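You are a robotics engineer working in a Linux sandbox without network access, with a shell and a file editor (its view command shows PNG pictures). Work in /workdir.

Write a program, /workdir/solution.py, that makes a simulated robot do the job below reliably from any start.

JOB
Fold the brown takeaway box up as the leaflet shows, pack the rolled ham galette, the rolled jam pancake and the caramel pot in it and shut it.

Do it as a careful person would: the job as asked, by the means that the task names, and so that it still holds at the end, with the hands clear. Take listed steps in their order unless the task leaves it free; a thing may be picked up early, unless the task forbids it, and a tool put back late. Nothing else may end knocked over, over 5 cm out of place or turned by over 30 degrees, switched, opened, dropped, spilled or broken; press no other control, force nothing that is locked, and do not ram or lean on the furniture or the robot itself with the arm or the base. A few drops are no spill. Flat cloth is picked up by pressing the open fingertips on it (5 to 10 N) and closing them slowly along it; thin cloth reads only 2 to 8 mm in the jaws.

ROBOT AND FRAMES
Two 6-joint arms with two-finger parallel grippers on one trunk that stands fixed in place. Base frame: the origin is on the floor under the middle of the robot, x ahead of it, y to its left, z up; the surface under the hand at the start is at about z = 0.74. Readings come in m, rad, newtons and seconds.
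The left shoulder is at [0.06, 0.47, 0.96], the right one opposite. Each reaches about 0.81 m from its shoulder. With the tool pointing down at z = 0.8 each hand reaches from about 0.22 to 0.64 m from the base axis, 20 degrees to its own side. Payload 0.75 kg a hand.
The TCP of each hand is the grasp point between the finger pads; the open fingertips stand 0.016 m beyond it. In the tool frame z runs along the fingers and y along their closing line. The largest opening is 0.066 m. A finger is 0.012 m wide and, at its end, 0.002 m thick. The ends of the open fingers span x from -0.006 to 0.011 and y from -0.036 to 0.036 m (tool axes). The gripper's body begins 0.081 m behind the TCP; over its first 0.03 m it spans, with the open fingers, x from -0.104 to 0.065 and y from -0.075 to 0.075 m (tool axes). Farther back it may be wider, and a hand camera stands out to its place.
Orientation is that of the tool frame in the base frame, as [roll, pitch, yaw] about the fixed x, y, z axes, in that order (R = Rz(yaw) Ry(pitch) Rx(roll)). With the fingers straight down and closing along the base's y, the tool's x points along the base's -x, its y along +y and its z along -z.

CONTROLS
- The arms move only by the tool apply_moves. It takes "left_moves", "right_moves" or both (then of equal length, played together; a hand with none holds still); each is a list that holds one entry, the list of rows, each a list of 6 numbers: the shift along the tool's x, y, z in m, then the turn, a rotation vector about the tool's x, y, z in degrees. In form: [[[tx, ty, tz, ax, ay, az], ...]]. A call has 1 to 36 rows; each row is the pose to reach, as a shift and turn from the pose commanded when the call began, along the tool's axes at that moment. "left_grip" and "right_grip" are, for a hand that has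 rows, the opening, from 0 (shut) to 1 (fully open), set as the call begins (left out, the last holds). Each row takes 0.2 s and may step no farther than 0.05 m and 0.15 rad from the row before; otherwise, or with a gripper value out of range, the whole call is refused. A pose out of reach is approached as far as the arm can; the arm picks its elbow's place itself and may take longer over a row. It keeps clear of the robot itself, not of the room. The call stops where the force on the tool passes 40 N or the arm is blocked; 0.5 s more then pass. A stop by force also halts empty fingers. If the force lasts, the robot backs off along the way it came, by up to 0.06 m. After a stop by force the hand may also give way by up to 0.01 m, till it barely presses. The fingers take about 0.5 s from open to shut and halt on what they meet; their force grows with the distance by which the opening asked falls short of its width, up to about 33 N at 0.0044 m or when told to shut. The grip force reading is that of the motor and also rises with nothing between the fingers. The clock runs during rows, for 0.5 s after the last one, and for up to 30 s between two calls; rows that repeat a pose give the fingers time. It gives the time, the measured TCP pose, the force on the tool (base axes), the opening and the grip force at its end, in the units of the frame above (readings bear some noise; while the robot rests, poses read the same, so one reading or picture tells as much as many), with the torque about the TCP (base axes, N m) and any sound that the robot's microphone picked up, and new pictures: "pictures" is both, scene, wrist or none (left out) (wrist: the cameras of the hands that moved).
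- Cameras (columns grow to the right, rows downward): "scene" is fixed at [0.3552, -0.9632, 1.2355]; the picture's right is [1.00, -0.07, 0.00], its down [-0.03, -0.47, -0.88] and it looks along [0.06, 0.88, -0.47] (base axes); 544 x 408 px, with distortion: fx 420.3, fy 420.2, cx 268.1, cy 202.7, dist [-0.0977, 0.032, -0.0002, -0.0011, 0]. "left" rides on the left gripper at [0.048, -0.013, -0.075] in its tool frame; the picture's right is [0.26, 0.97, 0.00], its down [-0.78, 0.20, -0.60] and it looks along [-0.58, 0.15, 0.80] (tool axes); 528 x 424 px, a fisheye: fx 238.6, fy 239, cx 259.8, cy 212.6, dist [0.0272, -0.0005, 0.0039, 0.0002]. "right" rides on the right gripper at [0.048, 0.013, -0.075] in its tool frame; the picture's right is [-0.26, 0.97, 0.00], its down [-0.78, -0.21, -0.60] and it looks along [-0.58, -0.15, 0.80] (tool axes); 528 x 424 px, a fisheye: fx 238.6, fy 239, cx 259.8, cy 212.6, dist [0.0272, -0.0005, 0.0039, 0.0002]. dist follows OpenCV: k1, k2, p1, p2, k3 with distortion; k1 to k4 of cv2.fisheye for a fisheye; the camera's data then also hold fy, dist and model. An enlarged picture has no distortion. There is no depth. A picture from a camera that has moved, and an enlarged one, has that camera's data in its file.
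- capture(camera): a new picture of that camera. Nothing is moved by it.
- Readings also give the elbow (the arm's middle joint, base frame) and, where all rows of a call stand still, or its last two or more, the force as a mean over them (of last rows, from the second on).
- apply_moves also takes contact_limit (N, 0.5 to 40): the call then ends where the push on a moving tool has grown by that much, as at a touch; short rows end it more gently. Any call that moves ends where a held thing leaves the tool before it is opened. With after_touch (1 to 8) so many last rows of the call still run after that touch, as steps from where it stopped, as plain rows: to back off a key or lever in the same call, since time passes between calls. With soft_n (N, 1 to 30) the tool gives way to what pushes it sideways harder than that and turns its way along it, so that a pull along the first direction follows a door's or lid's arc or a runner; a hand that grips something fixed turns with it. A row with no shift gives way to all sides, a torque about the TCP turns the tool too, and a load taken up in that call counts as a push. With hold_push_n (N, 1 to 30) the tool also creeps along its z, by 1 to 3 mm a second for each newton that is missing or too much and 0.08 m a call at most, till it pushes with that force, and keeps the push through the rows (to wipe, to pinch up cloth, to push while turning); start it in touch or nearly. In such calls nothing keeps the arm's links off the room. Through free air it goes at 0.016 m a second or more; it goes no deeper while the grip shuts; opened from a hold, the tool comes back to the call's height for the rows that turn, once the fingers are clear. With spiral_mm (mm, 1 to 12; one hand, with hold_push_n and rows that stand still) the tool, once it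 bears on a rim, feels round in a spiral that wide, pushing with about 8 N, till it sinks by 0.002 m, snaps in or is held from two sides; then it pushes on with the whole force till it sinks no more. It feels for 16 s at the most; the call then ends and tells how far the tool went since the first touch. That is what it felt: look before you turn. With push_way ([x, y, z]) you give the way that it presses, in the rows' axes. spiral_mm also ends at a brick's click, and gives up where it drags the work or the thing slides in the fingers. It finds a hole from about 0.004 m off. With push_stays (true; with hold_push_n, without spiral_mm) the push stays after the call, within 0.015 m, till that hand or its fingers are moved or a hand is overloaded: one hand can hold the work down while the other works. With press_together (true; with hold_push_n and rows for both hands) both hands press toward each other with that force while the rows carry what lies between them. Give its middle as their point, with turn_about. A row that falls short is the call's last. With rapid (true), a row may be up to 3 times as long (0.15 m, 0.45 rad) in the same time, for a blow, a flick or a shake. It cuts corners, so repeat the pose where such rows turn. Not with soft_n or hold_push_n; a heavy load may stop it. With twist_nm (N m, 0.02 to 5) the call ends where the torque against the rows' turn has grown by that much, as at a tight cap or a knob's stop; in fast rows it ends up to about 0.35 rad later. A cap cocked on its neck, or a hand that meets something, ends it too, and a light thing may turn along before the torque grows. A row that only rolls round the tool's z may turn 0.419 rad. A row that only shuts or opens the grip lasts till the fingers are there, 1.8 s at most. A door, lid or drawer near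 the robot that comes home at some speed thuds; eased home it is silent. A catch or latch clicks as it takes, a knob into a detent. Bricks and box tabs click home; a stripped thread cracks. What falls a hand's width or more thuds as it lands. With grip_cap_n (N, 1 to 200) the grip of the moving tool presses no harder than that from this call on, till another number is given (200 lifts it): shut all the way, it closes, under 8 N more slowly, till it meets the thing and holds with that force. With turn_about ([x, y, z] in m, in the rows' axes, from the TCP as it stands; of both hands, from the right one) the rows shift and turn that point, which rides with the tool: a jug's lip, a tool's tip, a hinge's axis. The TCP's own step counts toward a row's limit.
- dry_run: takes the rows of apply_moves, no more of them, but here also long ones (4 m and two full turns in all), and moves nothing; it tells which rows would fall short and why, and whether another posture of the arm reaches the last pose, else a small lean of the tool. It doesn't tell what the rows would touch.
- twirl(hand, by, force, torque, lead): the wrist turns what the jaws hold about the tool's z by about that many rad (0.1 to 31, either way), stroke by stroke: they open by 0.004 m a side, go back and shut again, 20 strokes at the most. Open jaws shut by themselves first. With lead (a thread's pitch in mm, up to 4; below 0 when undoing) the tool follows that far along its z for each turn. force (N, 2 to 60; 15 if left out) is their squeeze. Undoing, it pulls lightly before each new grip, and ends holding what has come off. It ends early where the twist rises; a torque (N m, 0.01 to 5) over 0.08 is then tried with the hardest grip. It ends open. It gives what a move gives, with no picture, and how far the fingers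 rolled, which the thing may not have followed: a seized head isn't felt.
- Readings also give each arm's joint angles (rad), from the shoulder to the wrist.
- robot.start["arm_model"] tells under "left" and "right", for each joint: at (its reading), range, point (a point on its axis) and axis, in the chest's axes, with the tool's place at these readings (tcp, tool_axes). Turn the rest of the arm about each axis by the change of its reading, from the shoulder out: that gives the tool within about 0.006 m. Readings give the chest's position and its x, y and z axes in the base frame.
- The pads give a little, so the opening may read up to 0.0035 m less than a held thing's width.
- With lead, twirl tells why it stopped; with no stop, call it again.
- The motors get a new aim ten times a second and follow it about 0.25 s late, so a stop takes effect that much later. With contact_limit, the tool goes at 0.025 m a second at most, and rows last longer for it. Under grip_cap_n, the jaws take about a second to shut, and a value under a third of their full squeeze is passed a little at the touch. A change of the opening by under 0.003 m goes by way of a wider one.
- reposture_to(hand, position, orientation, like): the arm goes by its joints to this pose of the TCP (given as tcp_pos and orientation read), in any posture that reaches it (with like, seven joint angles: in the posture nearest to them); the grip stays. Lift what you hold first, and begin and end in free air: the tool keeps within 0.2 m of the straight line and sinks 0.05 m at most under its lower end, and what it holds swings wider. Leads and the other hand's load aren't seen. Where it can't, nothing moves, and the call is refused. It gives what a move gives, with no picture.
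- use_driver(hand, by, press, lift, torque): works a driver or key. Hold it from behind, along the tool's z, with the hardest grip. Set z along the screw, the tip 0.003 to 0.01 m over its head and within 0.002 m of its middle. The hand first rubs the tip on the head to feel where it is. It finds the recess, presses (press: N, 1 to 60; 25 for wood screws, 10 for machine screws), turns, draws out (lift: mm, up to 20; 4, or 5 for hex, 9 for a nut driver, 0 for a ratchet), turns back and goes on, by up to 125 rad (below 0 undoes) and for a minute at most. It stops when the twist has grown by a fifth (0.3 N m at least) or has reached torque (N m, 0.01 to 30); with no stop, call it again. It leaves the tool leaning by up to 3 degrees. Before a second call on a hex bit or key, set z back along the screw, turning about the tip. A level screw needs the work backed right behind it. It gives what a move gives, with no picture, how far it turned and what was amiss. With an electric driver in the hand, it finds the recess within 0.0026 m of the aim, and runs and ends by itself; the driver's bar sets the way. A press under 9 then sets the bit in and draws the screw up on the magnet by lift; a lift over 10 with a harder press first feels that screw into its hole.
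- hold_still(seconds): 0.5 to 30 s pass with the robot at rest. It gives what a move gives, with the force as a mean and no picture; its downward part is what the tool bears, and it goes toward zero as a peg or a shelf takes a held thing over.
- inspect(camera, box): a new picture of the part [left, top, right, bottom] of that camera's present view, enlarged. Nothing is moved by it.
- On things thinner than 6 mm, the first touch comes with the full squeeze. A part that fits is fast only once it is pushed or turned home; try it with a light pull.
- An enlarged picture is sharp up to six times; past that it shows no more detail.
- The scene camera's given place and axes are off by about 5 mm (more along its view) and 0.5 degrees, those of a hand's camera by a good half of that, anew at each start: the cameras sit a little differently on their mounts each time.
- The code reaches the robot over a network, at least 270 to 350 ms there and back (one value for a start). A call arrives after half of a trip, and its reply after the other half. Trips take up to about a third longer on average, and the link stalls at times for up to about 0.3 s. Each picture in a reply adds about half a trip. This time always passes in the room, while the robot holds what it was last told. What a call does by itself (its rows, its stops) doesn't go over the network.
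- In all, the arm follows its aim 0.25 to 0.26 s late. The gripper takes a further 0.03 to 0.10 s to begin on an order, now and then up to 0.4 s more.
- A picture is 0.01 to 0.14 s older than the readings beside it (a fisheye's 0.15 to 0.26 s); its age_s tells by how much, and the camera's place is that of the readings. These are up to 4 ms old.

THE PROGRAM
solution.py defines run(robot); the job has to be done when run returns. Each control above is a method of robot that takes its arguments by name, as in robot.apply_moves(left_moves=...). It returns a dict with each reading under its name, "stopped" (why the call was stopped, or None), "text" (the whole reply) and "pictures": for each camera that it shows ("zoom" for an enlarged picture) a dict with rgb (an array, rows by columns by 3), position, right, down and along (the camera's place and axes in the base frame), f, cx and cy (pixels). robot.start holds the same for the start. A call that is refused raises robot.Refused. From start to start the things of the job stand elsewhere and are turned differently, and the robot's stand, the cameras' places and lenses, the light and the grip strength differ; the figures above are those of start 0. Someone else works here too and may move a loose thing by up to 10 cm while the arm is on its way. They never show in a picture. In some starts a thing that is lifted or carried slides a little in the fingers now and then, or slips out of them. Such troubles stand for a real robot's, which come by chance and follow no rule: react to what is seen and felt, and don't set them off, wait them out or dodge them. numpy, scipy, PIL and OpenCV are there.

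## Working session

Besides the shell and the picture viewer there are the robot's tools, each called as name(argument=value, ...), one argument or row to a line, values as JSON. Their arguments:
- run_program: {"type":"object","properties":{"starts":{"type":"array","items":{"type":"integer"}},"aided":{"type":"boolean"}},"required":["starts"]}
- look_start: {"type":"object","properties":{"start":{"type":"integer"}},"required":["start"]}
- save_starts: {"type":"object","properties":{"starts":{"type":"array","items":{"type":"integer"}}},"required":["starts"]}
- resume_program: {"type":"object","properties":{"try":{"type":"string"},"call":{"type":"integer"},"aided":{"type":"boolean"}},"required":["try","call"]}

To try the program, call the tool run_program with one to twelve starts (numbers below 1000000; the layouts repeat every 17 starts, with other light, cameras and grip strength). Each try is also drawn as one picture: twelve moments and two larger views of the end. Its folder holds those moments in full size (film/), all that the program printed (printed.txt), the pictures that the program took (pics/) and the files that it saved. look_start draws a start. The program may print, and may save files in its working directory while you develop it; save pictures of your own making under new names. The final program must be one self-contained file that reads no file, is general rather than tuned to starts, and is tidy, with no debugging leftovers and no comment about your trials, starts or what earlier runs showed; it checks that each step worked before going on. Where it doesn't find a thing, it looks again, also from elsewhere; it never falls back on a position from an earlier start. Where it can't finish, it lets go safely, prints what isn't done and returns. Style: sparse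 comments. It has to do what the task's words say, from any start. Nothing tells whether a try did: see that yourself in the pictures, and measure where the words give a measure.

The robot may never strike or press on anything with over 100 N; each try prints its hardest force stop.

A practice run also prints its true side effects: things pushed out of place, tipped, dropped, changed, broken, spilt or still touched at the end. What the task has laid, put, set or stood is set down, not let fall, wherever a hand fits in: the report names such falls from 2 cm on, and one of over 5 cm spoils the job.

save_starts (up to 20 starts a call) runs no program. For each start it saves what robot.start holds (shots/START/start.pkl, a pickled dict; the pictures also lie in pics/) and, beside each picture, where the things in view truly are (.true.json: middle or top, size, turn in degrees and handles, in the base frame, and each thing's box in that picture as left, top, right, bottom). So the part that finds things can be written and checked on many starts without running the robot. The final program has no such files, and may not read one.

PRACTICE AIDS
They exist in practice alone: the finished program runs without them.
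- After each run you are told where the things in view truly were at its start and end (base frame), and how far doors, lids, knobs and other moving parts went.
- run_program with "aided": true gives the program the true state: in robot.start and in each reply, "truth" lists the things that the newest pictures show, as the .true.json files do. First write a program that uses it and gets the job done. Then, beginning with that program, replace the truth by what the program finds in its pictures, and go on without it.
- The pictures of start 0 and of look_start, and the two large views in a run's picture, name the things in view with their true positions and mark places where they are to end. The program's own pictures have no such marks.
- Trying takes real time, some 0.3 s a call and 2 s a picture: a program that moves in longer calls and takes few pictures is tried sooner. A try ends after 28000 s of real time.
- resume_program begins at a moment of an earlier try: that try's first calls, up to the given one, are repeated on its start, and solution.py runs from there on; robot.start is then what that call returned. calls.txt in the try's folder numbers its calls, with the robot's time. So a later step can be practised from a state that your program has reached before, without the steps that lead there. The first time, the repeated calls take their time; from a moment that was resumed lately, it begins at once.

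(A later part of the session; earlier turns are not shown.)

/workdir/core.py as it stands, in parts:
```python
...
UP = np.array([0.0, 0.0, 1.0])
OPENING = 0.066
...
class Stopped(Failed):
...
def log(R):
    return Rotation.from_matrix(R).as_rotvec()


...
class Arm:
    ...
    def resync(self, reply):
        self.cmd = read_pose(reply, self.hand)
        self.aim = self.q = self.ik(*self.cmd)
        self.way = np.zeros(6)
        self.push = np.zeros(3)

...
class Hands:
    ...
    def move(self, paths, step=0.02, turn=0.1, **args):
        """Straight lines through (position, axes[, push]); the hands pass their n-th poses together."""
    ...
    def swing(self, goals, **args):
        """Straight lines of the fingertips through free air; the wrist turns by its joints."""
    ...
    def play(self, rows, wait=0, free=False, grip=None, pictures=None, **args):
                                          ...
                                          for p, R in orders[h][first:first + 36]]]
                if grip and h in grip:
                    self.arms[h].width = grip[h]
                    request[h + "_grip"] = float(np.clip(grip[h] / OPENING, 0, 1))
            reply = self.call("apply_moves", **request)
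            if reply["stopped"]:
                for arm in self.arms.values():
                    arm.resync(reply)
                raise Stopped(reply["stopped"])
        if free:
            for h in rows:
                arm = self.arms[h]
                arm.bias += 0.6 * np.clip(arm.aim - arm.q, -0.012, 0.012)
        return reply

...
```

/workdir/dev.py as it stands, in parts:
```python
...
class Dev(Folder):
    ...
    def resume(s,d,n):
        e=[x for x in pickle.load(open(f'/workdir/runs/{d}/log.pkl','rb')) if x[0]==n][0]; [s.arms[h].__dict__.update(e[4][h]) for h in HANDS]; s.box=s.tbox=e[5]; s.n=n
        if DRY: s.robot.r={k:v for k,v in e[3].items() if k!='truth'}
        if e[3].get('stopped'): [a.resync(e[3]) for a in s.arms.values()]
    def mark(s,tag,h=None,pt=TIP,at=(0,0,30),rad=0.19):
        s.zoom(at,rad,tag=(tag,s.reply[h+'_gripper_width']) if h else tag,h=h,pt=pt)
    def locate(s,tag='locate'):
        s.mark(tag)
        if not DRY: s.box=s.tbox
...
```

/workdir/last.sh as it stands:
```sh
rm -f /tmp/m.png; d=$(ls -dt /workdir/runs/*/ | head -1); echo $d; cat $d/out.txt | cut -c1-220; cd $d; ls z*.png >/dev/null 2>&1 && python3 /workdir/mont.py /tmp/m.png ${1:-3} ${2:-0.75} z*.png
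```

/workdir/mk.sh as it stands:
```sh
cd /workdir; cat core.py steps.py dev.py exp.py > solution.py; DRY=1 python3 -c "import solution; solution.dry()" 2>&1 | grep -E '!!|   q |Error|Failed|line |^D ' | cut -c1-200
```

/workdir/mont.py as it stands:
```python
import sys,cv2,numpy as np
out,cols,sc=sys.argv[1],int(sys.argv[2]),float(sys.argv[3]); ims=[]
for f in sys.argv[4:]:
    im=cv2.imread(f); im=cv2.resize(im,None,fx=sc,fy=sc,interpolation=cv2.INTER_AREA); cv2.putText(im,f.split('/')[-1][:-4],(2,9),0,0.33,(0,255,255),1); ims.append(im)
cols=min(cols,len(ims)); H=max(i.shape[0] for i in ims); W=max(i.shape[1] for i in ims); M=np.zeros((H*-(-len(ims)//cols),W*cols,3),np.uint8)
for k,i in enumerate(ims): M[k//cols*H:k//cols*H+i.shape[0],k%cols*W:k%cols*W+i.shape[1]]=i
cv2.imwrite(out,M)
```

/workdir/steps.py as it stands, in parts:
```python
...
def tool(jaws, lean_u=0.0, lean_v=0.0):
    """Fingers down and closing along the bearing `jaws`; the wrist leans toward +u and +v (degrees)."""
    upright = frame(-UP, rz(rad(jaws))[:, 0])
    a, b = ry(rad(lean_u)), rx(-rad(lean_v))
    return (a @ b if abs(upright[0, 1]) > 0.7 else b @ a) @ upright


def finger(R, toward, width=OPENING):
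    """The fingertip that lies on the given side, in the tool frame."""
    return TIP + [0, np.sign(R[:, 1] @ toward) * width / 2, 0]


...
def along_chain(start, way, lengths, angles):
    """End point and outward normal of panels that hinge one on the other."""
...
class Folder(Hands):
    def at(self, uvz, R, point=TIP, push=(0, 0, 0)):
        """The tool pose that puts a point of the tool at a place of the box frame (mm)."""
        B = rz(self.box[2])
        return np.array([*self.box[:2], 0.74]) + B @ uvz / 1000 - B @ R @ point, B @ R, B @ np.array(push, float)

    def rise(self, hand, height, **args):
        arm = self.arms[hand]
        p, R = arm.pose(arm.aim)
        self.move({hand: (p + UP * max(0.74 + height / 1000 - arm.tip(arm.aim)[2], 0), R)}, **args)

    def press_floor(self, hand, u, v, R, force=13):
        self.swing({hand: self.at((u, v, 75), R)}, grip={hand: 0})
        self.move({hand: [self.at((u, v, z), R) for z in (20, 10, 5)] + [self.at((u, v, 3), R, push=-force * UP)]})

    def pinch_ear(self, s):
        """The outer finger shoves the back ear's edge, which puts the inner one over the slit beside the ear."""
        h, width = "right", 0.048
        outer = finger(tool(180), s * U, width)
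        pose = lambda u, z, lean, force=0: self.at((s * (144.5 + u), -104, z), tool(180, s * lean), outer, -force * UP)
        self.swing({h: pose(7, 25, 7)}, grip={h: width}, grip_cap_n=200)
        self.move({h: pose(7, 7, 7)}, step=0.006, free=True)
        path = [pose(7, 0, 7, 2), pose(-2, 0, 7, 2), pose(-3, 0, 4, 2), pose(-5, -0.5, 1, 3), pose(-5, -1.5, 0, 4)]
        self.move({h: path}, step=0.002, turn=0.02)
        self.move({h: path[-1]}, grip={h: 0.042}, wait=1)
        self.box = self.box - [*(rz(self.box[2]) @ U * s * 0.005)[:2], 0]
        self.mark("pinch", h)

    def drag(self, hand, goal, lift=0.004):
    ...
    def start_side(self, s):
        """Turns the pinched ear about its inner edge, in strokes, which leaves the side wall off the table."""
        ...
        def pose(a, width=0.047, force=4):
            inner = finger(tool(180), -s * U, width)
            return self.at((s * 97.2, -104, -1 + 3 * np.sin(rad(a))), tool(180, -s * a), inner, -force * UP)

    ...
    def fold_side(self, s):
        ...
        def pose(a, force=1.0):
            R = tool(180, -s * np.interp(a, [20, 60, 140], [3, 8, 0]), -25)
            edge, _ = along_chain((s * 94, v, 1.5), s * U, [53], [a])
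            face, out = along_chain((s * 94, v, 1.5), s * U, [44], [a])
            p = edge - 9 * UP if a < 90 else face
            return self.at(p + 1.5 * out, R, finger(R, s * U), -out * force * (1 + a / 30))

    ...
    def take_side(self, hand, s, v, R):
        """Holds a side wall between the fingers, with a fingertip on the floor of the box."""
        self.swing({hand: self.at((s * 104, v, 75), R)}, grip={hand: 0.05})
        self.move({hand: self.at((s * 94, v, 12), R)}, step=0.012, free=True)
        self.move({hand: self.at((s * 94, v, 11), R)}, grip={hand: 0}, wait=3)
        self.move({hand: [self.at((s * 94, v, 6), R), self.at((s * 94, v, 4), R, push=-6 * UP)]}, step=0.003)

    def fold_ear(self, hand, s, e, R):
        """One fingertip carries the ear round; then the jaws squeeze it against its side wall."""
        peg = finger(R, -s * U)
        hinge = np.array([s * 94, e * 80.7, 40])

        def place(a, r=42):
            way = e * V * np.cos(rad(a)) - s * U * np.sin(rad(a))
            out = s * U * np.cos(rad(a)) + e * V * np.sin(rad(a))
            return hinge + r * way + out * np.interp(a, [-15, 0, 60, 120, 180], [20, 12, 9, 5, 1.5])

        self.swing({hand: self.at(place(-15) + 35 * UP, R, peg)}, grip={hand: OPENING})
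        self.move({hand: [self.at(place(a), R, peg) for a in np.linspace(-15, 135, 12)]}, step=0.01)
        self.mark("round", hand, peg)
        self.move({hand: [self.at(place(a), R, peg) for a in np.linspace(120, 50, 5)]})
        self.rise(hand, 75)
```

View /tmp/m.png

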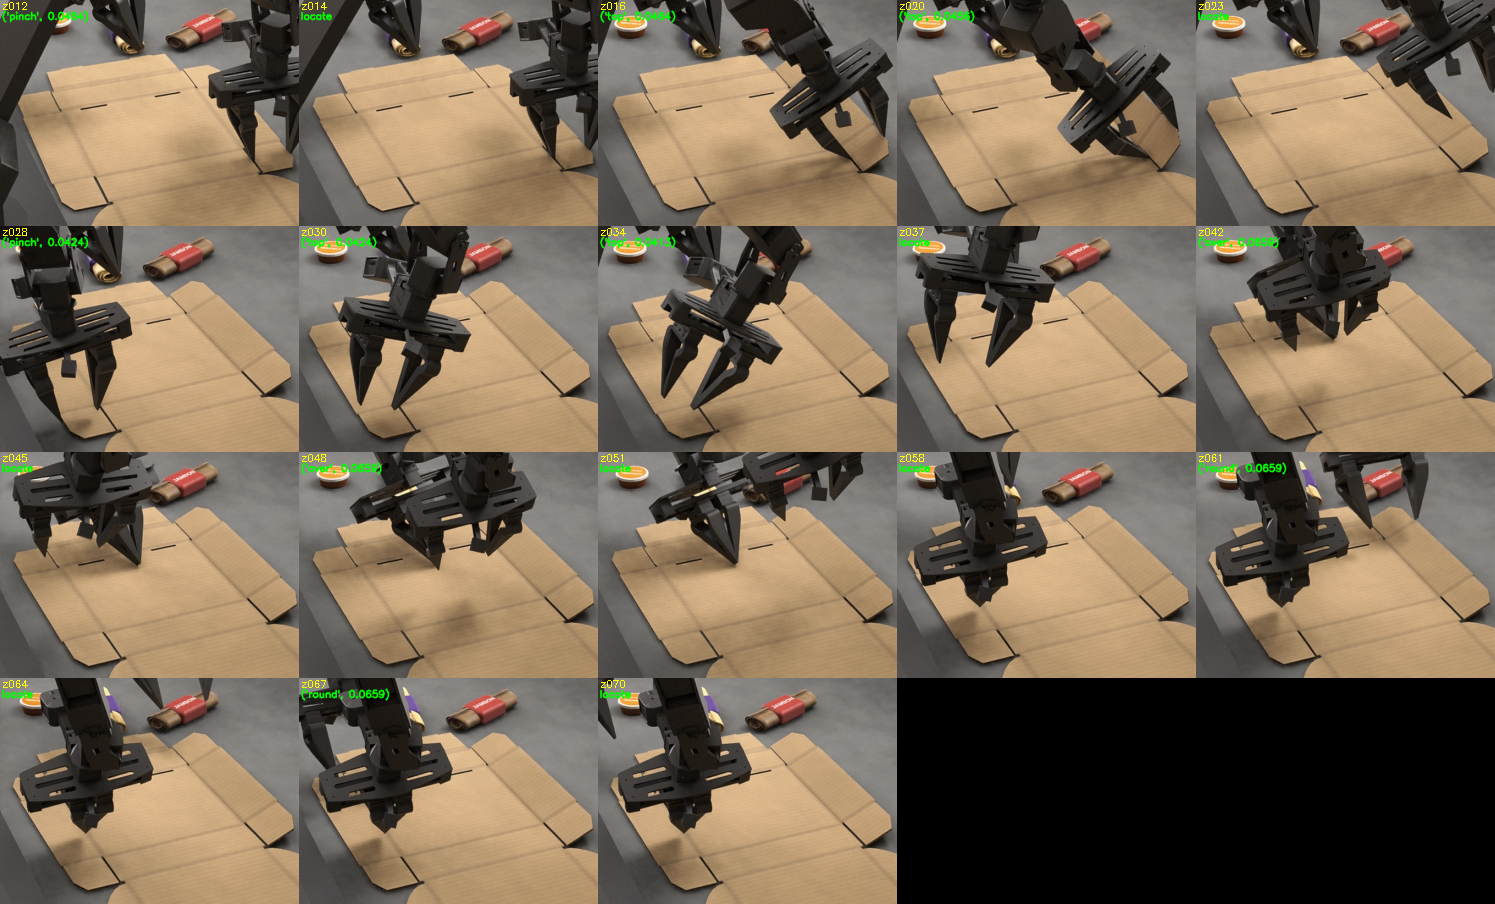

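```bash
cd /workdir && cat t6.py; cat vis.py flat.py t2.py; python3 mont.py /tmp/m.png 3 1.0 shots/9/pics/*scene.png shots/14/pics/*scene.png shots/9/pics/*right.png shots/14/pics/*right.png shots/9/pics/*left.png shots/14/pics/*left.png; python3 -c "
import pickle
for e in pickle.load(open('runs/033_start12/log.pkl','rb')):
    if 'out of reach' in e[3]['text']: print(e[0],e[3]['text'],e[3]['stopped'],list(e[3]))"
```

```text
import pickle,numpy as np,cv2
exec(open("vis.py").read())
tiles=[]
for i in range(17):
    s=pickle.load(open(f'shots/{i}/start.pkl','rb')); c=s['pictures']['scene']
    xs=np.arange(0.1,0.8,0.0033); ys=np.arange(0.5,-0.6,-0.0033)
    X,Y=np.meshgrid(xs,ys); P=np.stack([X,Y,0*X+0.74],-1).reshape(-1,3)
    R=np.array([c['right'],c['down'],c['along']]); uv=project((P-c['position'])@R.T,c)[0].reshape(*X.shape,2).astype(np.float32)
    im=cv2.remap(c['rgb'][:,:,::-1].copy(),uv[...,0],uv[...,1],1)
    for x in(0.2,0.5,0.6): cv2.line(im,(int((x-0.1)/0.0033),0),(int((x-0.1)/0.0033),400),(0,255,0),1)
    for y in(0.3,0,-0.3): cv2.line(im,(0,int((0.5-y)/0.0033)),(20,int((0.5-y)/0.0033)),(0,255,255),1)
    cv2.putText(im,str(i),(170,20),0,0.6,(0,0,255),2); tiles.append(im)
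tiles.append(tiles[0]*0)
cv2.imwrite('/tmp/m.png',np.vstack([np.hstack(tiles[i:i+6]) for i in(0,6,12)]))
def project(P,cam):
    """Pixels of points given in the camera's axes (right, down, along)."""
    x,y,z=P[...,0],P[...,1],P[...,2]
    k=cam.get('dist')
    if cam.get('model')=='fisheye':
        r=np.hypot(x,y)+1e-12; t=np.arctan2(r,z); t2=t*t
        g=t*(1+t2*(k[0]+t2*(k[1]+t2*(k[2]+t2*k[3]))))/r
        a,b,ok=x*g,y*g,t<1.04
    else:
        zz=np.maximum(z,1e-3); a,b=x/zz,y/zz; r2=a*a+b*b; ok=z>0.01
        if k is not None:
            g=1+r2*(k[0]+r2*(k[1]+r2*k[4])); ok=ok&(r2<1.2)
            a,b=a*g+2*k[2]*a*b+k[3]*(r2+2*a*a),b*g+k[2]*(r2+2*b*b)+2*k[3]*a*b
    u=a*cam['f']+cam['cx']; v=b*cam.get('fy',cam['f'])+cam['cy']
    H,W=cam['rgb'].shape[:2]
    return np.stack([u,v],-1),ok&(u>1)&(v>1)&(u<W-2)&(v<H-2)
def cam_pose(cam):
    U,_,V=np.linalg.svd(np.column_stack([cam['right'],cam['down'],cam['along']]))
    return np.array(cam['position'],float),U@V
def sample(img,uv):
    flat=uv.reshape(-1,2).astype(np.float32); n=len(flat)
    pad=np.zeros((-(-n//1024)*1024,2),np.float32); pad[:n]=flat
    out=cv2.remap(img,pad.reshape(-1,1024,2),None,cv2.INTER_LINEAR,borderMode=cv2.BORDER_REPLICATE)
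    return out.reshape(len(pad),*img.shape[2:])[:n].reshape(uv.shape[:-1]+img.shape[2:])
HALF=np.array([(0,195),(34,195),(35.5,198),(68.5,198),(70,195),(88,195),(91,144),(91,137.3),(95.5,137.3),(95.5,90),None or (np.nan,np.nan),
 (97,140),(135,140),(144.5,121),(144.5,81),(147,81),(147,-80.5),(144.5,-80.5),(144.5,-121),(135,-140),(97,-140),(np.nan,np.nan),
 (97,-143),(108,-150),(118,-161),(127,-175),(134,-190),(134,-269),(90,-287),(90,-294),(84,-294),(73,-338),(0,-338)])*1e-3
def outline(step=0.006):
    P=[];T=[];I=[]
    for sg in(1,-1):
        H=HALF*[sg,1]
        for i,(a,b) in enumerate(zip(H[:-1],H[1:])):
            L=np.linalg.norm(b-a)
            if not L>0.009: continue
            n=max(1,int((L-0.004)/step)); t=(b-a)/L
            for f in (np.arange(n)+0.5)/n:
                P.append([*(a+t*(0.002+f*(L-0.004))),0]); T.append([-t[1]*sg,t[0]*sg,0]); I.append(i)
    return np.array(P),np.array(T),np.array(I)
def fit_flat(cam,R,t,ranges=(25,18,12,8,5,3,3)):
    P,N,I=outline()
    im=cam['rgb'].astype(np.float32); f=cv2.GaussianBlur(im[...,0]-im[...,2],(0,0),0.8)
    for rg in ranges:
        uv,ok=project(P@R.T+t,cam)
        Tn=np.cross(N,[0,0,1.]); d=project((P+Tn*1e-3)@R.T+t,cam)[0]-uv; n=np.stack([d[:,1],-d[:,0]],1); n/=np.linalg.norm(n,axis=1,keepdims=True)+1e-12
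        n*=np.sign(((project((P+N*1e-3)@R.T+t,cam)[0]-uv)*n).sum(1))[:,None]
        s=np.arange(-rg-2,rg+2.01,0.5); v=sample(f,uv[:,None]+s[None,:,None]*n[:,None])
        g=v[:,:-4]-v[:,4:]; k=np.argmax(g[:,1:-1],1)+1; ar=np.arange(len(k)); a,b,c=g[ar,k-1],g[ar,k],g[ar,k+1]
        off=s[k+2]+0.5*np.clip(0.5*(a-c)/(a-2*b+c-1e-6),-1,1); ok&=(b>10)&(b>=a)&(b>=c)
        tgt=uv+off[:,None]*n
        for it in range(4):
            def res(x): return ((project((P@R.T+t)@rv(x[:3]).T+x[3:],cam)[0]-tgt)*n).sum(1)[ok]
            r=res(np.zeros(6)); J=np.stack([(res(e*1e-5)-r)/1e-5 for e in np.eye(6)],1)
            w=1/(1+(r/(rg*0.25))**2)**2; H=J.T@(J*w[:,None])+np.diag([100]*3+[2500]*3)*rg
            x=-np.linalg.solve(H,J.T@(w*r)); R=rv(x[:3])@R; t=rv(x[:3])@t+x[3:]
    sc=1/np.abs(((project((P+N*1e-3)@R.T+t,cam)[0]-project(P@R.T+t,cam)[0])*n).sum(1))[ok]
    return R,t,np.linalg.inv(H)*0.25,r,I[ok],sc
for f in 'lib0 kin vis flat'.split(): exec(open(f+'.py').read())
from scipy.optimize import least_squares
D=pickle.load(open('calib.pkl','rb')); st=pickle.load(open('shots/0/start.pkl','rb'))
def grav(K,q):
    p,R,O,A=K.chain(q); m=[(0.8,(O[1]+O[2]*2)/3,1),(0.75,(O[2]+O[3])/2,2),(0.75,O[3]+R[:,2]*0.07-R[:,0]*0.01,5)]
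    return np.array([sum(np.cross(c-O[j],[0,0,-9.8*w])@A[j] for w,c,k in m if k>=j) for j in range(6)])
for mode in('off+base',):
  print(mode)
  for s in(9,12):
    for h in('right','left'):
        K=Kin(st,h); d=[x for x in D if x['s']==s and x['h']==h and x['n']>=75]
        for x in d: x['g']=grav(K,x['q']); x['W']=np.linalg.cholesky(np.linalg.inv(x['C']*4+np.diag([.003**2]*3+[.0005**2]*3))).T
        def res(v,raw=False):
            o=[]
            for x in d:
                q=x['q']+v[:6]
                if mode in('off+grav','all'): q=q+v[12:18]*x['g']
                if mode in('off+lash','all'): q=q+v[18:24]*np.tanh((x['qc']-x['q'])/0.003)
                p,R=K.fk(q); Rc=R@x['R'].T@x['Rc']; pc=p+R@(x['R'].T@(x['pc']-x['p'])+v[9:12]); Rc=Rc@rv(v[6:9])
                if mode in('off+base','all'): B=rv(v[24:27]); Rc=B@Rc; pc=B@(pc-K.S)+K.S+v[27:30]
                e=np.r_[lg(Rc.T@x['Rt']),Rc.T@(x['pt']-pc)]
                tip=x['Rc'].T@(x['p']-x['pc'])
                o.append(np.r_[np.degrees(R.T@Rc@e[:3]),(x['pt']+x['Rt']@tip-pc-Rc@tip)*1e3] if raw else x['W']@e)
            if raw: return np.array(o)
            return np.r_[np.concatenate(o),v[:6]/0.1,v[6:9]/0.006,v[9:12]/0.003,v[12:24]/0.05,v[24:27]/0.03,v[27:]/0.02]
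        r=least_squares(res,np.zeros(30),loss='soft_l1'); v=r.x
        print(s,h,len(d),'cost %.0f'%r.cost,'off',np.round(np.degrees(v[:6]),1),'cam',np.round(np.degrees(v[6:9]),1),np.round(v[9:12]*1e3,1),'mad',np.round(np.median(np.abs(res(v,True)),0)*1.48,1))
        if mode!='off': print('      ',np.round(np.degrees(v[12:27]),1),np.round(v[27:]*1e3,1))
        if mode=='off+base': CAL=globals().setdefault('CAL',{}); CAL[s,h]=np.r_[v[:12],v[24:]]; pickle.dump(CAL,open('cal.pkl','wb'))
26 time: 51.9
left_tcp_pos: [0.3847, -0.0336, 0.8462]
left_orientation: [-3.006, 0.592, 2.231]
left_ft_force: [0.5, -1.9, -1.4]
left_ft_torque: [-0.01, -0.03, 0.03]
left_gripper_width: 0.0
left_finger_force: 24.6
left_joint angles: [0.962, 0.649, 0.0, 1.454, 0.25, 0.454, -0.183]
left_elbow: [0.191, 0.282, 1.1629]
right_tcp_pos: [0.2639, -0.2198, 0.7678]
right_orientation: [-3.011, -0.03, -1.449]
right_ft_force: [-0.5, -2.2, 2.7]
right_ft_torque: [0.15, -0.1, 0.12]
right_gripper_width: 0.0483
right_finger_force: 0.1
right_joint angles: [0.96, 0.337, 0.0, 2.267, -0.255, 0.485, -0.515]
right_elbow: [0.1489, -0.3431, 1.2232]
right hand out of reach, approached as far as the arm can: row 1 (row 1: the arm would meet the robot's body; short by 0.004 m and 0.0 rad)
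right joints allow a turn about the tool's z of: [3.491, 0.0]
chest position: [-0.0, -0.0001, 0.9599]
chest axes: [[1.0, 0.0, 0.0], [0.0, 1.0, 0.0], [0.0, 0.0, 1.0]] None ['stopped', 'text', 'time', 'left_tcp_pos', 'left_orientation', 'left_ft_force', 'left_ft_torque', 'left_gripper_width', 'left_finger_force', 'left_joint angles', 'left_elbow', 'right_tcp_pos', 'right_orientation', 'right_ft_force', 'right_ft_torque', 'right_gripper_width', 'right_finger_force', 'right_joint angles', 'right_elbow', 'right hand out of reach, approached as far as the arm can', "right joints allow a turn about the tool's z of", 'chest position', 'chest axes', 'truth', 'pictures']
```

View /tmp/m.png

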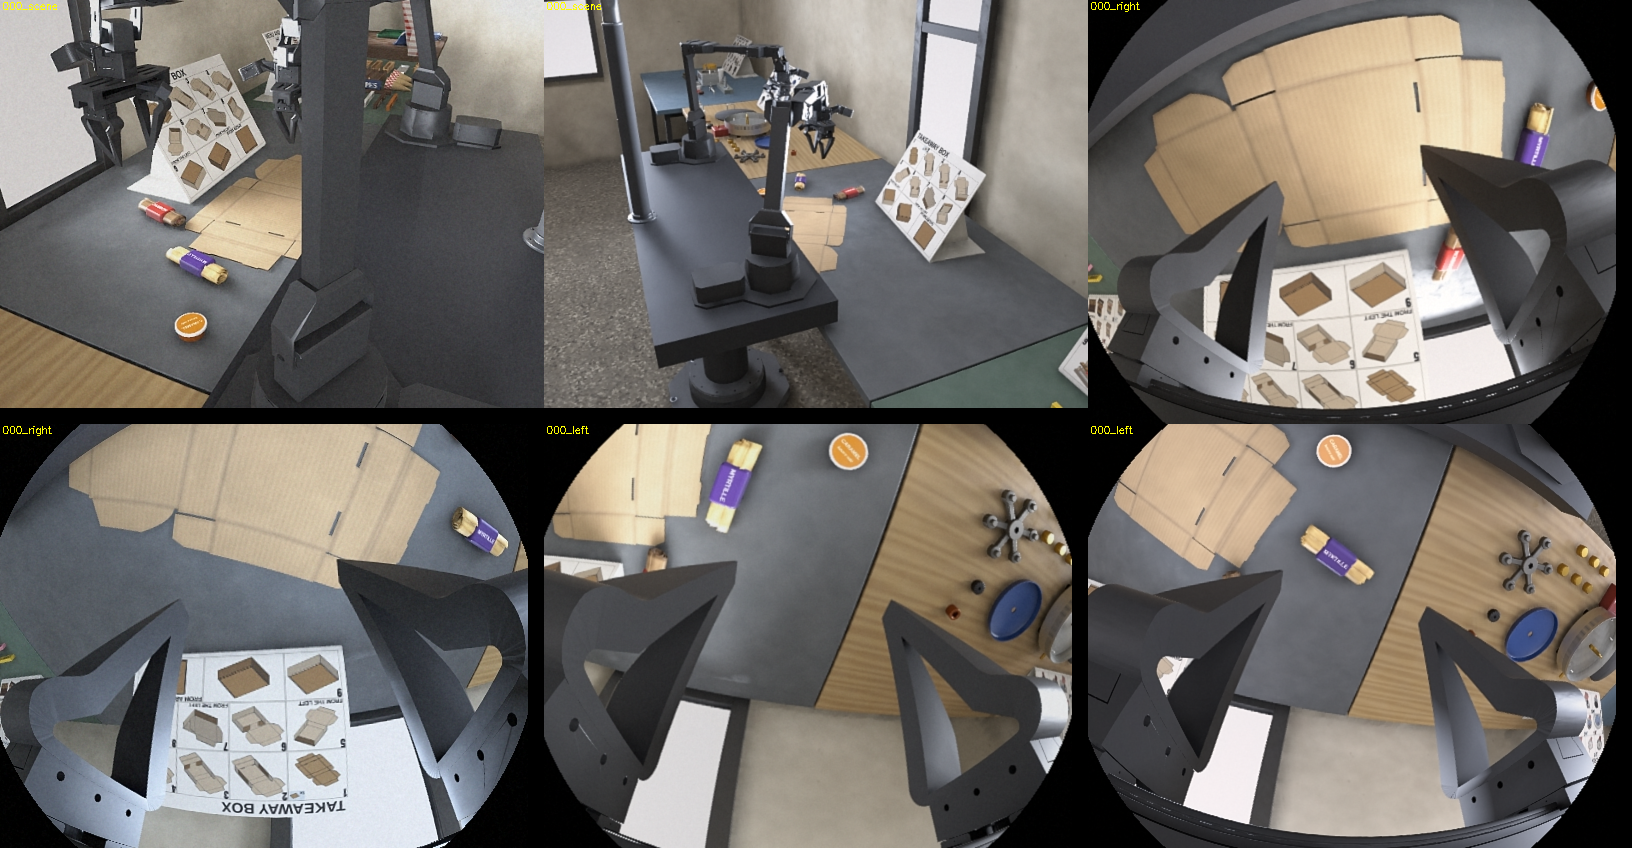

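```bash
cd /workdir && python3 - <<'E'
s=open('core.py').read()
s=s.replace('''                raise Stopped(reply["stopped"])
''','''                raise Stopped(reply["stopped"])
            if "out of reach" in reply["text"]:
                for h in rows:
                    self.arms[h].resync(reply)
                raise Stopped("a pose was out of reach")
''')
open('core.py','w').write(s)
s=open('steps.py').read()
s=s.replace("pose(7, 25, 7)","pose(5, 25, 5)").replace("pose(7, 7, 7)","pose(5, 7, 5)").replace("[pose(7, 0, 7, 2), pose(-2, 0, 7, 2), pose(-3, 0, 4, 2), pose(-5, -0.5, 1, 3), pose(-5, -1.5, 0, 4)]","[pose(5, 0, 5, 2), pose(-2.5, 0, 5, 2), pose(-5, -0.5, 1, 3), pose(-5, -1.5, 0, 4)]")
s=s.replace("peg = finger(R, -s * U)","peg = finger(R, s * U)")
open('steps.py','w').write(s)
E
cat > exp.py <<'E'
START=12
def go(b):
    b.resume('009_start12',6); h='right'
    b.rise('left',80)
    b.pinch_ear(1); b.drag(h,(0.41,-0.125,0)); b.locate(); b.start_side(1); b.locate()
    b.pinch_ear(-1); b.start_side(-1); b.locate()
    b.press_floor('left',0,40,tool(20,-15,40))
    for s in(-1,1): b.fold_side(s); b.locate()
    b.rise('left',80)
    b.swing({'left':b.at((0,160,80),tool(0,0,40))})
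    b.take_side(h,-1,-25,tool(180,0,-25)); b.locate()
    b.drag(h,(0.365,-0.11,0)); b.locate()
    for s in(1,-1): b.fold_ear('left',s,1,tool(0,0,35)); b.locate()
E
sh mk.sh
```

```text
(no output)
```

resume_program(
  try="009_start12",
  call=6,
  aided=true,
)

```text
start 12: the program ran to its end; ended at 142 s after 66 calls; force stops 0; side effects: crepe box right side is still touched; picture: runs/034_start12/film.png
truly, at the start (base frame, m): brown takeaway box middle [0.4, -0.122, 0.741], turned 179.0 degrees; rolled ham galette middle [0.539, 0.119, 0.752], turned 26.0 degrees; brown takeaway box inside top [0.4, -0.124, 0.743], turned 179.0 degrees; rolled jam pancake middle [0.425, 0.163, 0.752], turned -98.0 degrees; caramel pot middle [0.336, 0.225, 0.749], turned 149.0 degrees; brown takeaway box inner wall middle [0.402, 0.048, 0.741], turned to -0.0 degrees (shut 90.0, open 0.0); brown takeaway box wall top middle [0.402, 0.019, 0.741], turned to -0.0 degrees (shut 90.0, open 0.0); brown takeaway box front wall middle [0.401, -0.011, 0.741], turned to -0.0 degrees (shut 90.0, open 0.0); brown takeaway box right front ear middle [0.281, -0.01, 0.741], turned to -0.0 degrees (shut 90.0, open 0.0); brown takeaway box right side middle [0.279, -0.12, 0.741], turned to 0.0 degrees (shut 90.0, open 0.0); brown takeaway box left front ear middle [0.522, -0.014, 0.741], turned to -0.0 degrees (shut 90.0, open 0.0); brown takeaway box right back ear middle [0.278, -0.23, 0.741], turned to 0.0 degrees (shut 90.0, open 0.0); brown takeaway box back wall middle [0.398, -0.233, 0.741], turned to -0.0 degrees (shut 90.0, open 0.0); brown takeaway box right lid wing middle [0.287, -0.34, 0.741], turned to 0.0 degrees (shut 90.0, open 0.0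); brown takeaway box left side middle [0.52, -0.124, 0.741], turned to 0.0 degrees (shut 90.0, open 0.0); brown takeaway box lid middle [0.397, -0.338, 0.741], turned to 0.0 degrees (shut 90.0, open 0.0)
truly, at the end (base frame, m): brown takeaway box middle [0.368, -0.111, 0.741], turned -180.0 degrees; rolled ham galette middle [0.539, 0.119, 0.752], turned 26.0 degrees; brown takeaway box inside top [0.368, -0.112, 0.743], turned -180.0 degrees; rolled jam pancake middle [0.425, 0.163, 0.752], turned -98.0 degrees; caramel pot middle [0.336, 0.225, 0.749], turned 149.0 degrees; brown takeaway box right side middle [0.273, -0.111, 0.768], turned to 88.6 degrees (shut 90.0, open 0.0); brown takeaway box right back ear middle [0.273, -0.221, 0.768], turned to -1.0 degrees (shut 90.0, open 0.0); brown takeaway box right front ear middle [0.3, -0.019, 0.769], turned to 68.0 degrees (shut 90.0, open 0.0); brown takeaway box front wall middle [0.368, 0.0, 0.742], turned to 0.0 degrees (shut 90.0, open 0.0); brown takeaway box wall top middle [0.368, 0.03, 0.742], turned to 0.0 degrees (shut 90.0, open 0.0); brown takeaway box inner wall middle [0.367, 0.059, 0.742], turned to 0.0 degrees (shut 90.0, open 0.0); brown takeaway box back wall middle [0.368, -0.222, 0.741], turned to 0.0 degrees (shut 90.0, open 0.0); brown takeaway box left front ear middle [0.448, -0.018, 0.776], turned to 65.9 degrees (shut 90.0, open 0.0); brown takeaway box right lid wing middle [0.258, -0.331, 0.742], turned to 0.2 degrees (shut 90.0, open 0.0); brown takeaway box left side middle [0.472, -0.111, 0.766], turned to 66.7 degrees (shut 90.0, open 0.0); brown takeaway box lid middle [0.368, -0.327, 0.742], turned to -0.0 degrees (shut 90.0, open 0.0)
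truly, parts that move: brown takeaway box inner wall turns from 90 (shut) to 0 (open) degrees: -0 at the start, -0 to -0 on the way, 0 at the end; brown takeaway box wall top turns from 90 (shut) to 0 (open) degrees: -0 at the start, -0 to -0 on the way, 0 at the end; brown takeaway box front wall turns from 90 (shut) to 0 (open) degrees: -0 at the start, -0.4 to 0.5 on the way, 0 at the end; brown takeaway box right front ear turns from 90 (shut) to 0 (open) degrees: -0 at the start, -1.1 to 129.6 on the way, 68 at the end; brown takeaway box right side turns from 90 (shut) to 0 (open) degrees: 0 at the start, 0 to 134.7 on the way, 88.6 at the end; brown takeaway box left front ear turns from 90 (shut) to 0 (open) degrees: -0 at the start, -5 to 126.6 on the way, 65.9 at the end; brown takeaway box right back ear turns from 90 (shut) to 0 (open) degrees: 0 at the start, -1.4 to 1.2 on the way, -1 at the end; brown takeaway box back wall turns from 90 (shut) to 0 (open) degrees: -0 at the start, -0.2 to 0.2 on the way, 0 at the end
```

```bash
cd /workdir && sh last.sh 5 0.55 | grep -v '!!'
```

```text
/workdir/runs/034_start12/
#12 t30 ('pinch', 0.0462) {} box [ 365.2 -112.2   -2.2] [ 122.8 -105.6   -0.2] [11.6, 6.1, -0.2]
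#14 t32 locate {'Sp': 1} box [ 411. -124.    0.]
#16 t35 ('top', 0.0462) {'EBp': -2, 'Sp': 29} box [ 411.2 -122.2   -1.6] [ 121.3 -105.5   12.1] [8.9, 5.3, -3.1]
#20 t41 ('top', 0.0454) {'EBp': -1, 'Sp': 54} box [ 408.8 -123.2    0.3] [ 116.  -105.3   18. ] [4.8, 2.5, -0.4]
#23 t45 locate {'Sp': 25} box [ 406.8 -125.     1.1]
#28 t55 ('pinch', 0.0462) {'EBn': 1, 'Sp': 25} box [ 408.2 -125.     1.1] [-119.7 -103.2   -0.4] [-7.0, -5.6, 12.6]
#30 t57 ('top', 0.0462) {'EBn': -1, 'Sn': 30, 'Sp': 25} box [ 409.  -124.     1.3] [-117.4 -103.3   12.4] [-8.3, -6.6, 8.1]
#34 t63 ('top', 0.0454) {'EBn': -1, 'Sn': 53, 'Sp': 25} box [ 408.4 -123.4    1. ] [-113.5 -104.6   17.2] [-9.2, -6.6, 8.0]
#37 t67 locate {'EBn': 1, 'Sn': 25, 'Sp': 25} box [ 411.  -124.     0.6]
#42 t82 ('over', 0.0659) {'Sn': 135, 'EBn': -1, 'EFn': -1, 'Sp': 25} box [ 412.  -126.     0.6] [-66.2 -22.9  32.2] [-4.5, -1.8, 7.3]
#45 t86 locate {'Sn': 70, 'EBn': -1, 'EFn': -1, 'Sp': 25} box [ 412.  -126.     0.6]
#48 t94 ('over', 0.0659) {'Sp': 137, 'EBp': -5, 'EFp': -5, 'Sn': 70, 'EFn': -1, 'EBn': -1} box [ 412.  -126.     0.6] [ 65.1 -31.8  33.4] [3.8, 0.3, 8.6]
#51 t98 locate {'Sp': 72, 'EBp': -1, 'Sn': 70, 'EFp': -1, 'EFn': -1, 'EBn': -1} box [ 412.  -126.     0.6]
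#58 t112 locate {'Sn': 90, 'EBn': -1, 'EFn': -1, 'EFp': -1, 'Sp': 72} box [ 416.2 -121.6   -0.3]
#60 t116 locate {'Sn': 88, 'EBn': -1, 'EFp': -1, 'EFn': -1, 'Sp': 72} box [ 368.  -110.8    0.2]
#63 t125 ('round', 0.0659) {'Sn': 88, 'EFp': 127, 'EBn': -1, 'Sp': 67, 'EFn': -1, 'EBp': -1} box [ 368. -111.    0.] [61.9 55.3 39.8] [-9.4, 11.1, 3.1]
#66 t128 locate {'Sn': 88, 'EFp': 66, 'EBn': -1, 'EFn': -1, 'Sp': 67} box [ 368. -111.    0.]
#69 t138 ('round', 0.0659) {'Sn': 89, 'EFn': 130, 'EBn': -1, 'EFp': 66, 'Sp': 67} box [ 368. -111.    0.] [-57.   56.3  39.1] [-7.1, 10.3, 4.1]
#72 t142 locate {'Sn': 89, 'EBn': -1, 'EFn': 68, 'EFp': 66, 'Sp': 67} box [ 368. -111.    0.]
```

View /tmp/m.png

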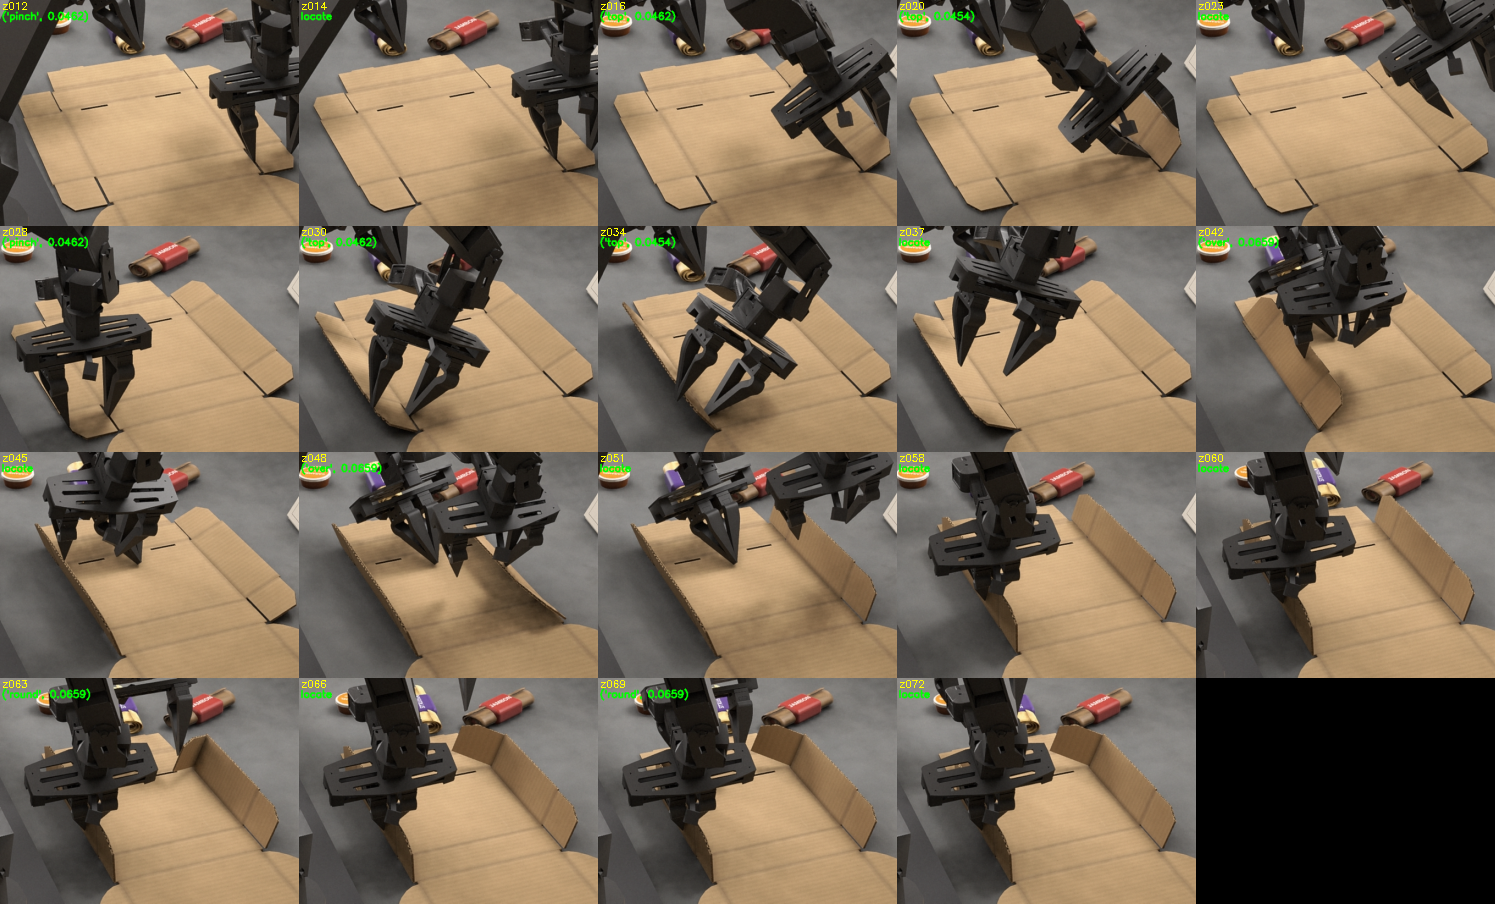

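```bash
cd /workdir
cat >> steps.py <<'E'

    def raise_front(self):
        """The right hand lifts the box, the left one's lower finger gets under the flap and stands it up."""
        h, u, R = "left", -25, tool(90, 0, 45)
        lower = finger(R, V)
        holder = self.arms["right"]
        p, Q = holder.pose(holder.aim)

        def pose(a):
            point, out = along_chain((u, 84, 1.5), V, [np.interp(a, [15, 60, 90], [88, 52, 45])], [a])
            return self.at(point + 1.5 * out, R, lower, -out * a / 20)

        self.swing({h: self.at((u, 212, 70), R, lower)}, grip={h: OPENING})
        self.move({h: self.at((u, 212, 34), R, lower), "right": (p + 0.055 * UP, Q)})
        self.move({h: [self.at((u, 178, 36), R, lower), pose(25), pose(27)], "right": [(p + 0.055 * UP, Q), (p + 0.003 * UP, Q), (p, Q, -8 * UP)]}, step=0.01)
        self.mark("under", h, lower)
        self.move({h: [pose(a) for a in np.linspace(35, 90, 7)]}, step=0.01)
        self.mark("up", h, lower)
        self.move({h: [pose(70), pose(45), self.at((u, 180, 80), R, lower), self.at((u, 215, 80), R, lower)]})

    def roll_front(self):
        h, u = "left", -10

        def pose(v, z, lean, width):
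            R = tool(90, 0, lean)
            return self.at((u, v, z), R, finger(R, V, width))

        self.swing({h: pose(205, 75, 48, 0.046)}, grip={h: 0.046})
        self.move({h: [pose(v, z, 48, 0.046) for v, z in ((200, 36), (175, 36), (130, 43), (86, 43))]}, step=0.012)
        self.mark("curl", h)
        self.move({h: [pose(86, 42, 30, 0.046), pose(87, 40, 15, 0.046)]}, turn=0.07)
        self.mark("flat", h)
        for z, lean, width in ((36, 6, 0.038), (32, 2, 0.03), (28, 0, 0.022), (28, 0, 0.014)):
            self.move({h: pose(87.5, z, lean, width)}, grip={h: width}, step=0.003)
            self.mark("roll", h)
        self.move({h: pose(85.5, 28, 0, 0.01)}, grip={h: 0}, wait=2)
        self.mark("shut", h)
        self.move({h: pose(85.5, 28, 0, 0.01)}, grip={h: 0.04})
        self.rise(h, 75)
E
cat > exp.py <<'E'
START=12
def go(b):
    b.resume('034_start12',72); h='right'
    b.raise_front(); b.locate()
    b.drag(h,(0.365,-0.07,0)); b.locate()
    b.roll_front(); b.locate()
E
sed -i 's/at=(0,0,30),rad=0.19/at=(0,40,40),rad=0.17/' dev.py
sh mk.sh
```

```text
(no output)
```

resume_program(
  try="034_start12",
  call=72,
  aided=true,
)

```text
start 12: the program ran to its end; ended at 184 s after 28 calls; force stops 0; side effects: crepe box right side is still touched; picture: runs/035_start12/film.png
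truly, at the start (base frame, m): brown takeaway box middle [0.4, -0.122, 0.741], turned 179.0 degrees; rolled ham galette middle [0.539, 0.119, 0.752], turned 26.0 degrees; brown takeaway box inside top [0.4, -0.124, 0.743], turned 179.0 degrees; rolled jam pancake middle [0.425, 0.163, 0.752], turned -98.0 degrees; caramel pot middle [0.336, 0.225, 0.749], turned 149.0 degrees; brown takeaway box inner wall middle [0.402, 0.048, 0.741], turned to -0.0 degrees (shut 90.0, open 0.0); brown takeaway box wall top middle [0.402, 0.019, 0.741], turned to -0.0 degrees (shut 90.0, open 0.0); brown takeaway box front wall middle [0.401, -0.011, 0.741], turned to -0.0 degrees (shut 90.0, open 0.0); brown takeaway box right front ear middle [0.281, -0.01, 0.741], turned to -0.0 degrees (shut 90.0, open 0.0); brown takeaway box right side middle [0.279, -0.12, 0.741], turned to 0.0 degrees (shut 90.0, open 0.0); brown takeaway box left front ear middle [0.522, -0.014, 0.741], turned to -0.0 degrees (shut 90.0, open 0.0); brown takeaway box right back ear middle [0.278, -0.23, 0.741], turned to 0.0 degrees (shut 90.0, open 0.0); brown takeaway box back wall middle [0.398, -0.233, 0.741], turned to -0.0 degrees (shut 90.0, open 0.0); brown takeaway box right lid wing middle [0.287, -0.34, 0.741], turned to 0.0 degrees (shut 90.0, open 0.0); brown takeaway box left side middle [0.52, -0.124, 0.741], turned to 0.0 degrees (shut 90.0, open 0.0); brown takeaway box lid middle [0.397, -0.338, 0.741], turned to 0.0 degrees (shut 90.0, open 0.0)
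truly, at the end (base frame, m): brown takeaway box middle [0.366, -0.064, 0.742], turned -178.0 degrees; rolled ham galette middle [0.539, 0.119, 0.752], turned 26.0 degrees; brown takeaway box inside top [0.366, -0.066, 0.743], turned -178.0 degrees; rolled jam pancake middle [0.425, 0.163, 0.752], turned -98.0 degrees; caramel pot middle [0.336, 0.225, 0.749], turned 149.0 degrees; brown takeaway box right side middle [0.271, -0.068, 0.768], turned to 88.6 degrees (shut 90.0, open 0.0); brown takeaway box inner wall middle [0.361, 0.072, 0.782], turned to 1.0 degrees (shut 90.0, open 0.0); brown takeaway box right back ear middle [0.275, -0.178, 0.769], turned to -0.9 degrees (shut 90.0, open 0.0); brown takeaway box right front ear middle [0.295, 0.025, 0.769], turned to 68.0 degrees (shut 90.0, open 0.0); brown takeaway box front wall middle [0.362, 0.046, 0.745], turned to 8.0 degrees (shut 90.0, open 0.0); brown takeaway box wall top middle [0.361, 0.072, 0.752], turned to 82.0 degrees (shut 90.0, open 0.0); brown takeaway box left front ear middle [0.441, 0.031, 0.776], turned to 65.9 degrees (shut 90.0, open 0.0); brown takeaway box back wall middle [0.37, -0.175, 0.742], turned to -0.4 degrees (shut 90.0, open 0.0); brown takeaway box left side middle [0.469, -0.06, 0.767], turned to 68.9 degrees (shut 90.0, open 0.0); brown takeaway box right lid wing middle [0.264, -0.288, 0.742], turned to 0.2 degrees (shut 90.0, open 0.0); brown takeaway box lid middle [0.374, -0.281, 0.742], turned to 0.2 degrees (shut 90.0, open 0.0)
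truly, parts that move: brown takeaway box inner wall turns from 90 (shut) to 0 (open) degrees: -0 at the start, -0 to 10 on the way, 1 at the end; brown takeaway box wall top turns from 90 (shut) to 0 (open) degrees: -0 at the start, -0 to 141.4 on the way, 82 at the end; brown takeaway box front wall turns from 90 (shut) to 0 (open) degrees: -0 at the start, -0.4 to 28.1 on the way, 8 at the end; brown takeaway box right front ear turns from 90 (shut) to 0 (open) degrees: -0 at the start, -1.1 to 129.6 on the way, 68 at the end; brown takeaway box right side turns from 90 (shut) to 0 (open) degrees: 0 at the start, 0 to 134.7 on the way, 88.6 at the end; brown takeaway box left front ear turns from 90 (shut) to 0 (open) degrees: -0 at the start, -5 to 126.6 on the way, 65.9 at the end; brown takeaway box right back ear turns from 90 (shut) to 0 (open) degrees: 0 at the start, -1.4 to 1.2 on the way, -0.9 at the end; brown takeaway box back wall turns from 90 (shut) to 0 (open) degrees: -0 at the start, -0.5 to 0.3 on the way, -0.4 at the end
```

```bash
cd /workdir && sh last.sh 4 0.7 | grep -v '!!'
```

```text
/workdir/runs/035_start12/
#76 t151 ('under', 0.0659) {'Sn': 86, 'I': 10, 'T': 12, 'EBn': -1, 'F': 15, 'EFn': 68, 'EFp': 66, 'Sp': 67} box [ 369.6 -116.8   -2.3] [-23.9 166.4  34.9] [-5.2, 8.9, -0.6]
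#78 t155 ('up', 0.0659) {'Sn': 87, 'I': 8, 'T': 110, 'EFn': 79, 'F': 26, 'EBn': -1, 'EFp': 90, 'Sp': 69} box [ 373.4 -121.8   -4.5] [-21.8 102.1  49.4] [-5.8, 13.3, 5.4]
#80 t158 locate {'Sn': 88, 'EBn': -1, 'I': 2, 'EFn': 68, 'T': 57, 'F': 10, 'EFp': 66, 'Sp': 69} box [ 373.  -121.    -4.2]
#82 t161 locate {'Sn': 89, 'I': 1, 'EBn': -1, 'T': 56, 'F': 8, 'EFn': 68, 'EFp': 66, 'Sp': 69} box [366.  -68.    1.3]
#85 t167 ('curl', 0.0462) {'I': 7, 'Sn': 88, 'T': 114, 'F': 22, 'EFn': 79, 'EBn': -1, 'EFp': 88, 'Sp': 70} box [373.8 -78.   -3.1] [-6.6 93.9 60.1] [-5.9, 13.5, 6.3]
#87 t171 ('flat', 0.0464) {'Sn': 89, 'I': 7, 'F': 17, 'T': 117, 'EFn': 80, 'EBn': -1, 'EFp': 85, 'Sp': 70} box [373.  -77.   -2.6] [-7.7 84.9 47.3] [-6.4, 13.8, 4.4]
#89 t173 ('roll', 0.0389) {'I': 6, 'Sn': 90, 'F': 13, 'T': 125, 'EFn': 86, 'EBn': -1, 'EFp': 87, 'Sp': 70} box [373.  -76.2  -2.1] [-10.5  86.   39.2] [-7.2, 13.9, 2.9]
#91 t175 ('roll', 0.0302) {'I': 7, 'Sn': 89, 'F': 10, 'T': 132, 'EFn': 88, 'EBn': -1, 'EFp': 88, 'Sp': 70} box [373.  -76.   -1.9] [-11.8  88.1  33.6] [-8.7, 14.8, 4.6]
#93 t176 ('roll', 0.0224) {'I': 7, 'Sn': 89, 'F': 7, 'T': 137, 'EFn': 89, 'EBn': -1, 'EFp': 89, 'Sp': 70} box [372.  -74.   -1.3] [-11.9  88.7  30.2] [-9.0, 14.4, 3.8]
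#95 t178 ('roll', 0.0146) {'I': 7, 'Sn': 89, 'F': 8, 'T': 138, 'EFn': 90, 'EBn': -1, 'EFp': 90, 'Sp': 69} box [371.8 -73.4  -1. ] [-12.8  90.2  30.7] [11.3, -15.0, -2.7]
#97 t180 ('shut', 0.0) {'Sn': 89, 'I': 7, 'F': 6, 'EFn': 91, 'T': 141, 'EBn': -1, 'EFp': 91, 'Sp': 69} box [370. -71.   0.] [-11.4  85.1  33.6] [9.3, -11.9, -1.7]
#100 t184 locate {'Sn': 89, 'I': 1, 'EBn': -1, 'EFn': 68, 'F': 8, 'T': 82, 'EFp': 66, 'Sp': 69} box [366.  -64.2   2.1]
```

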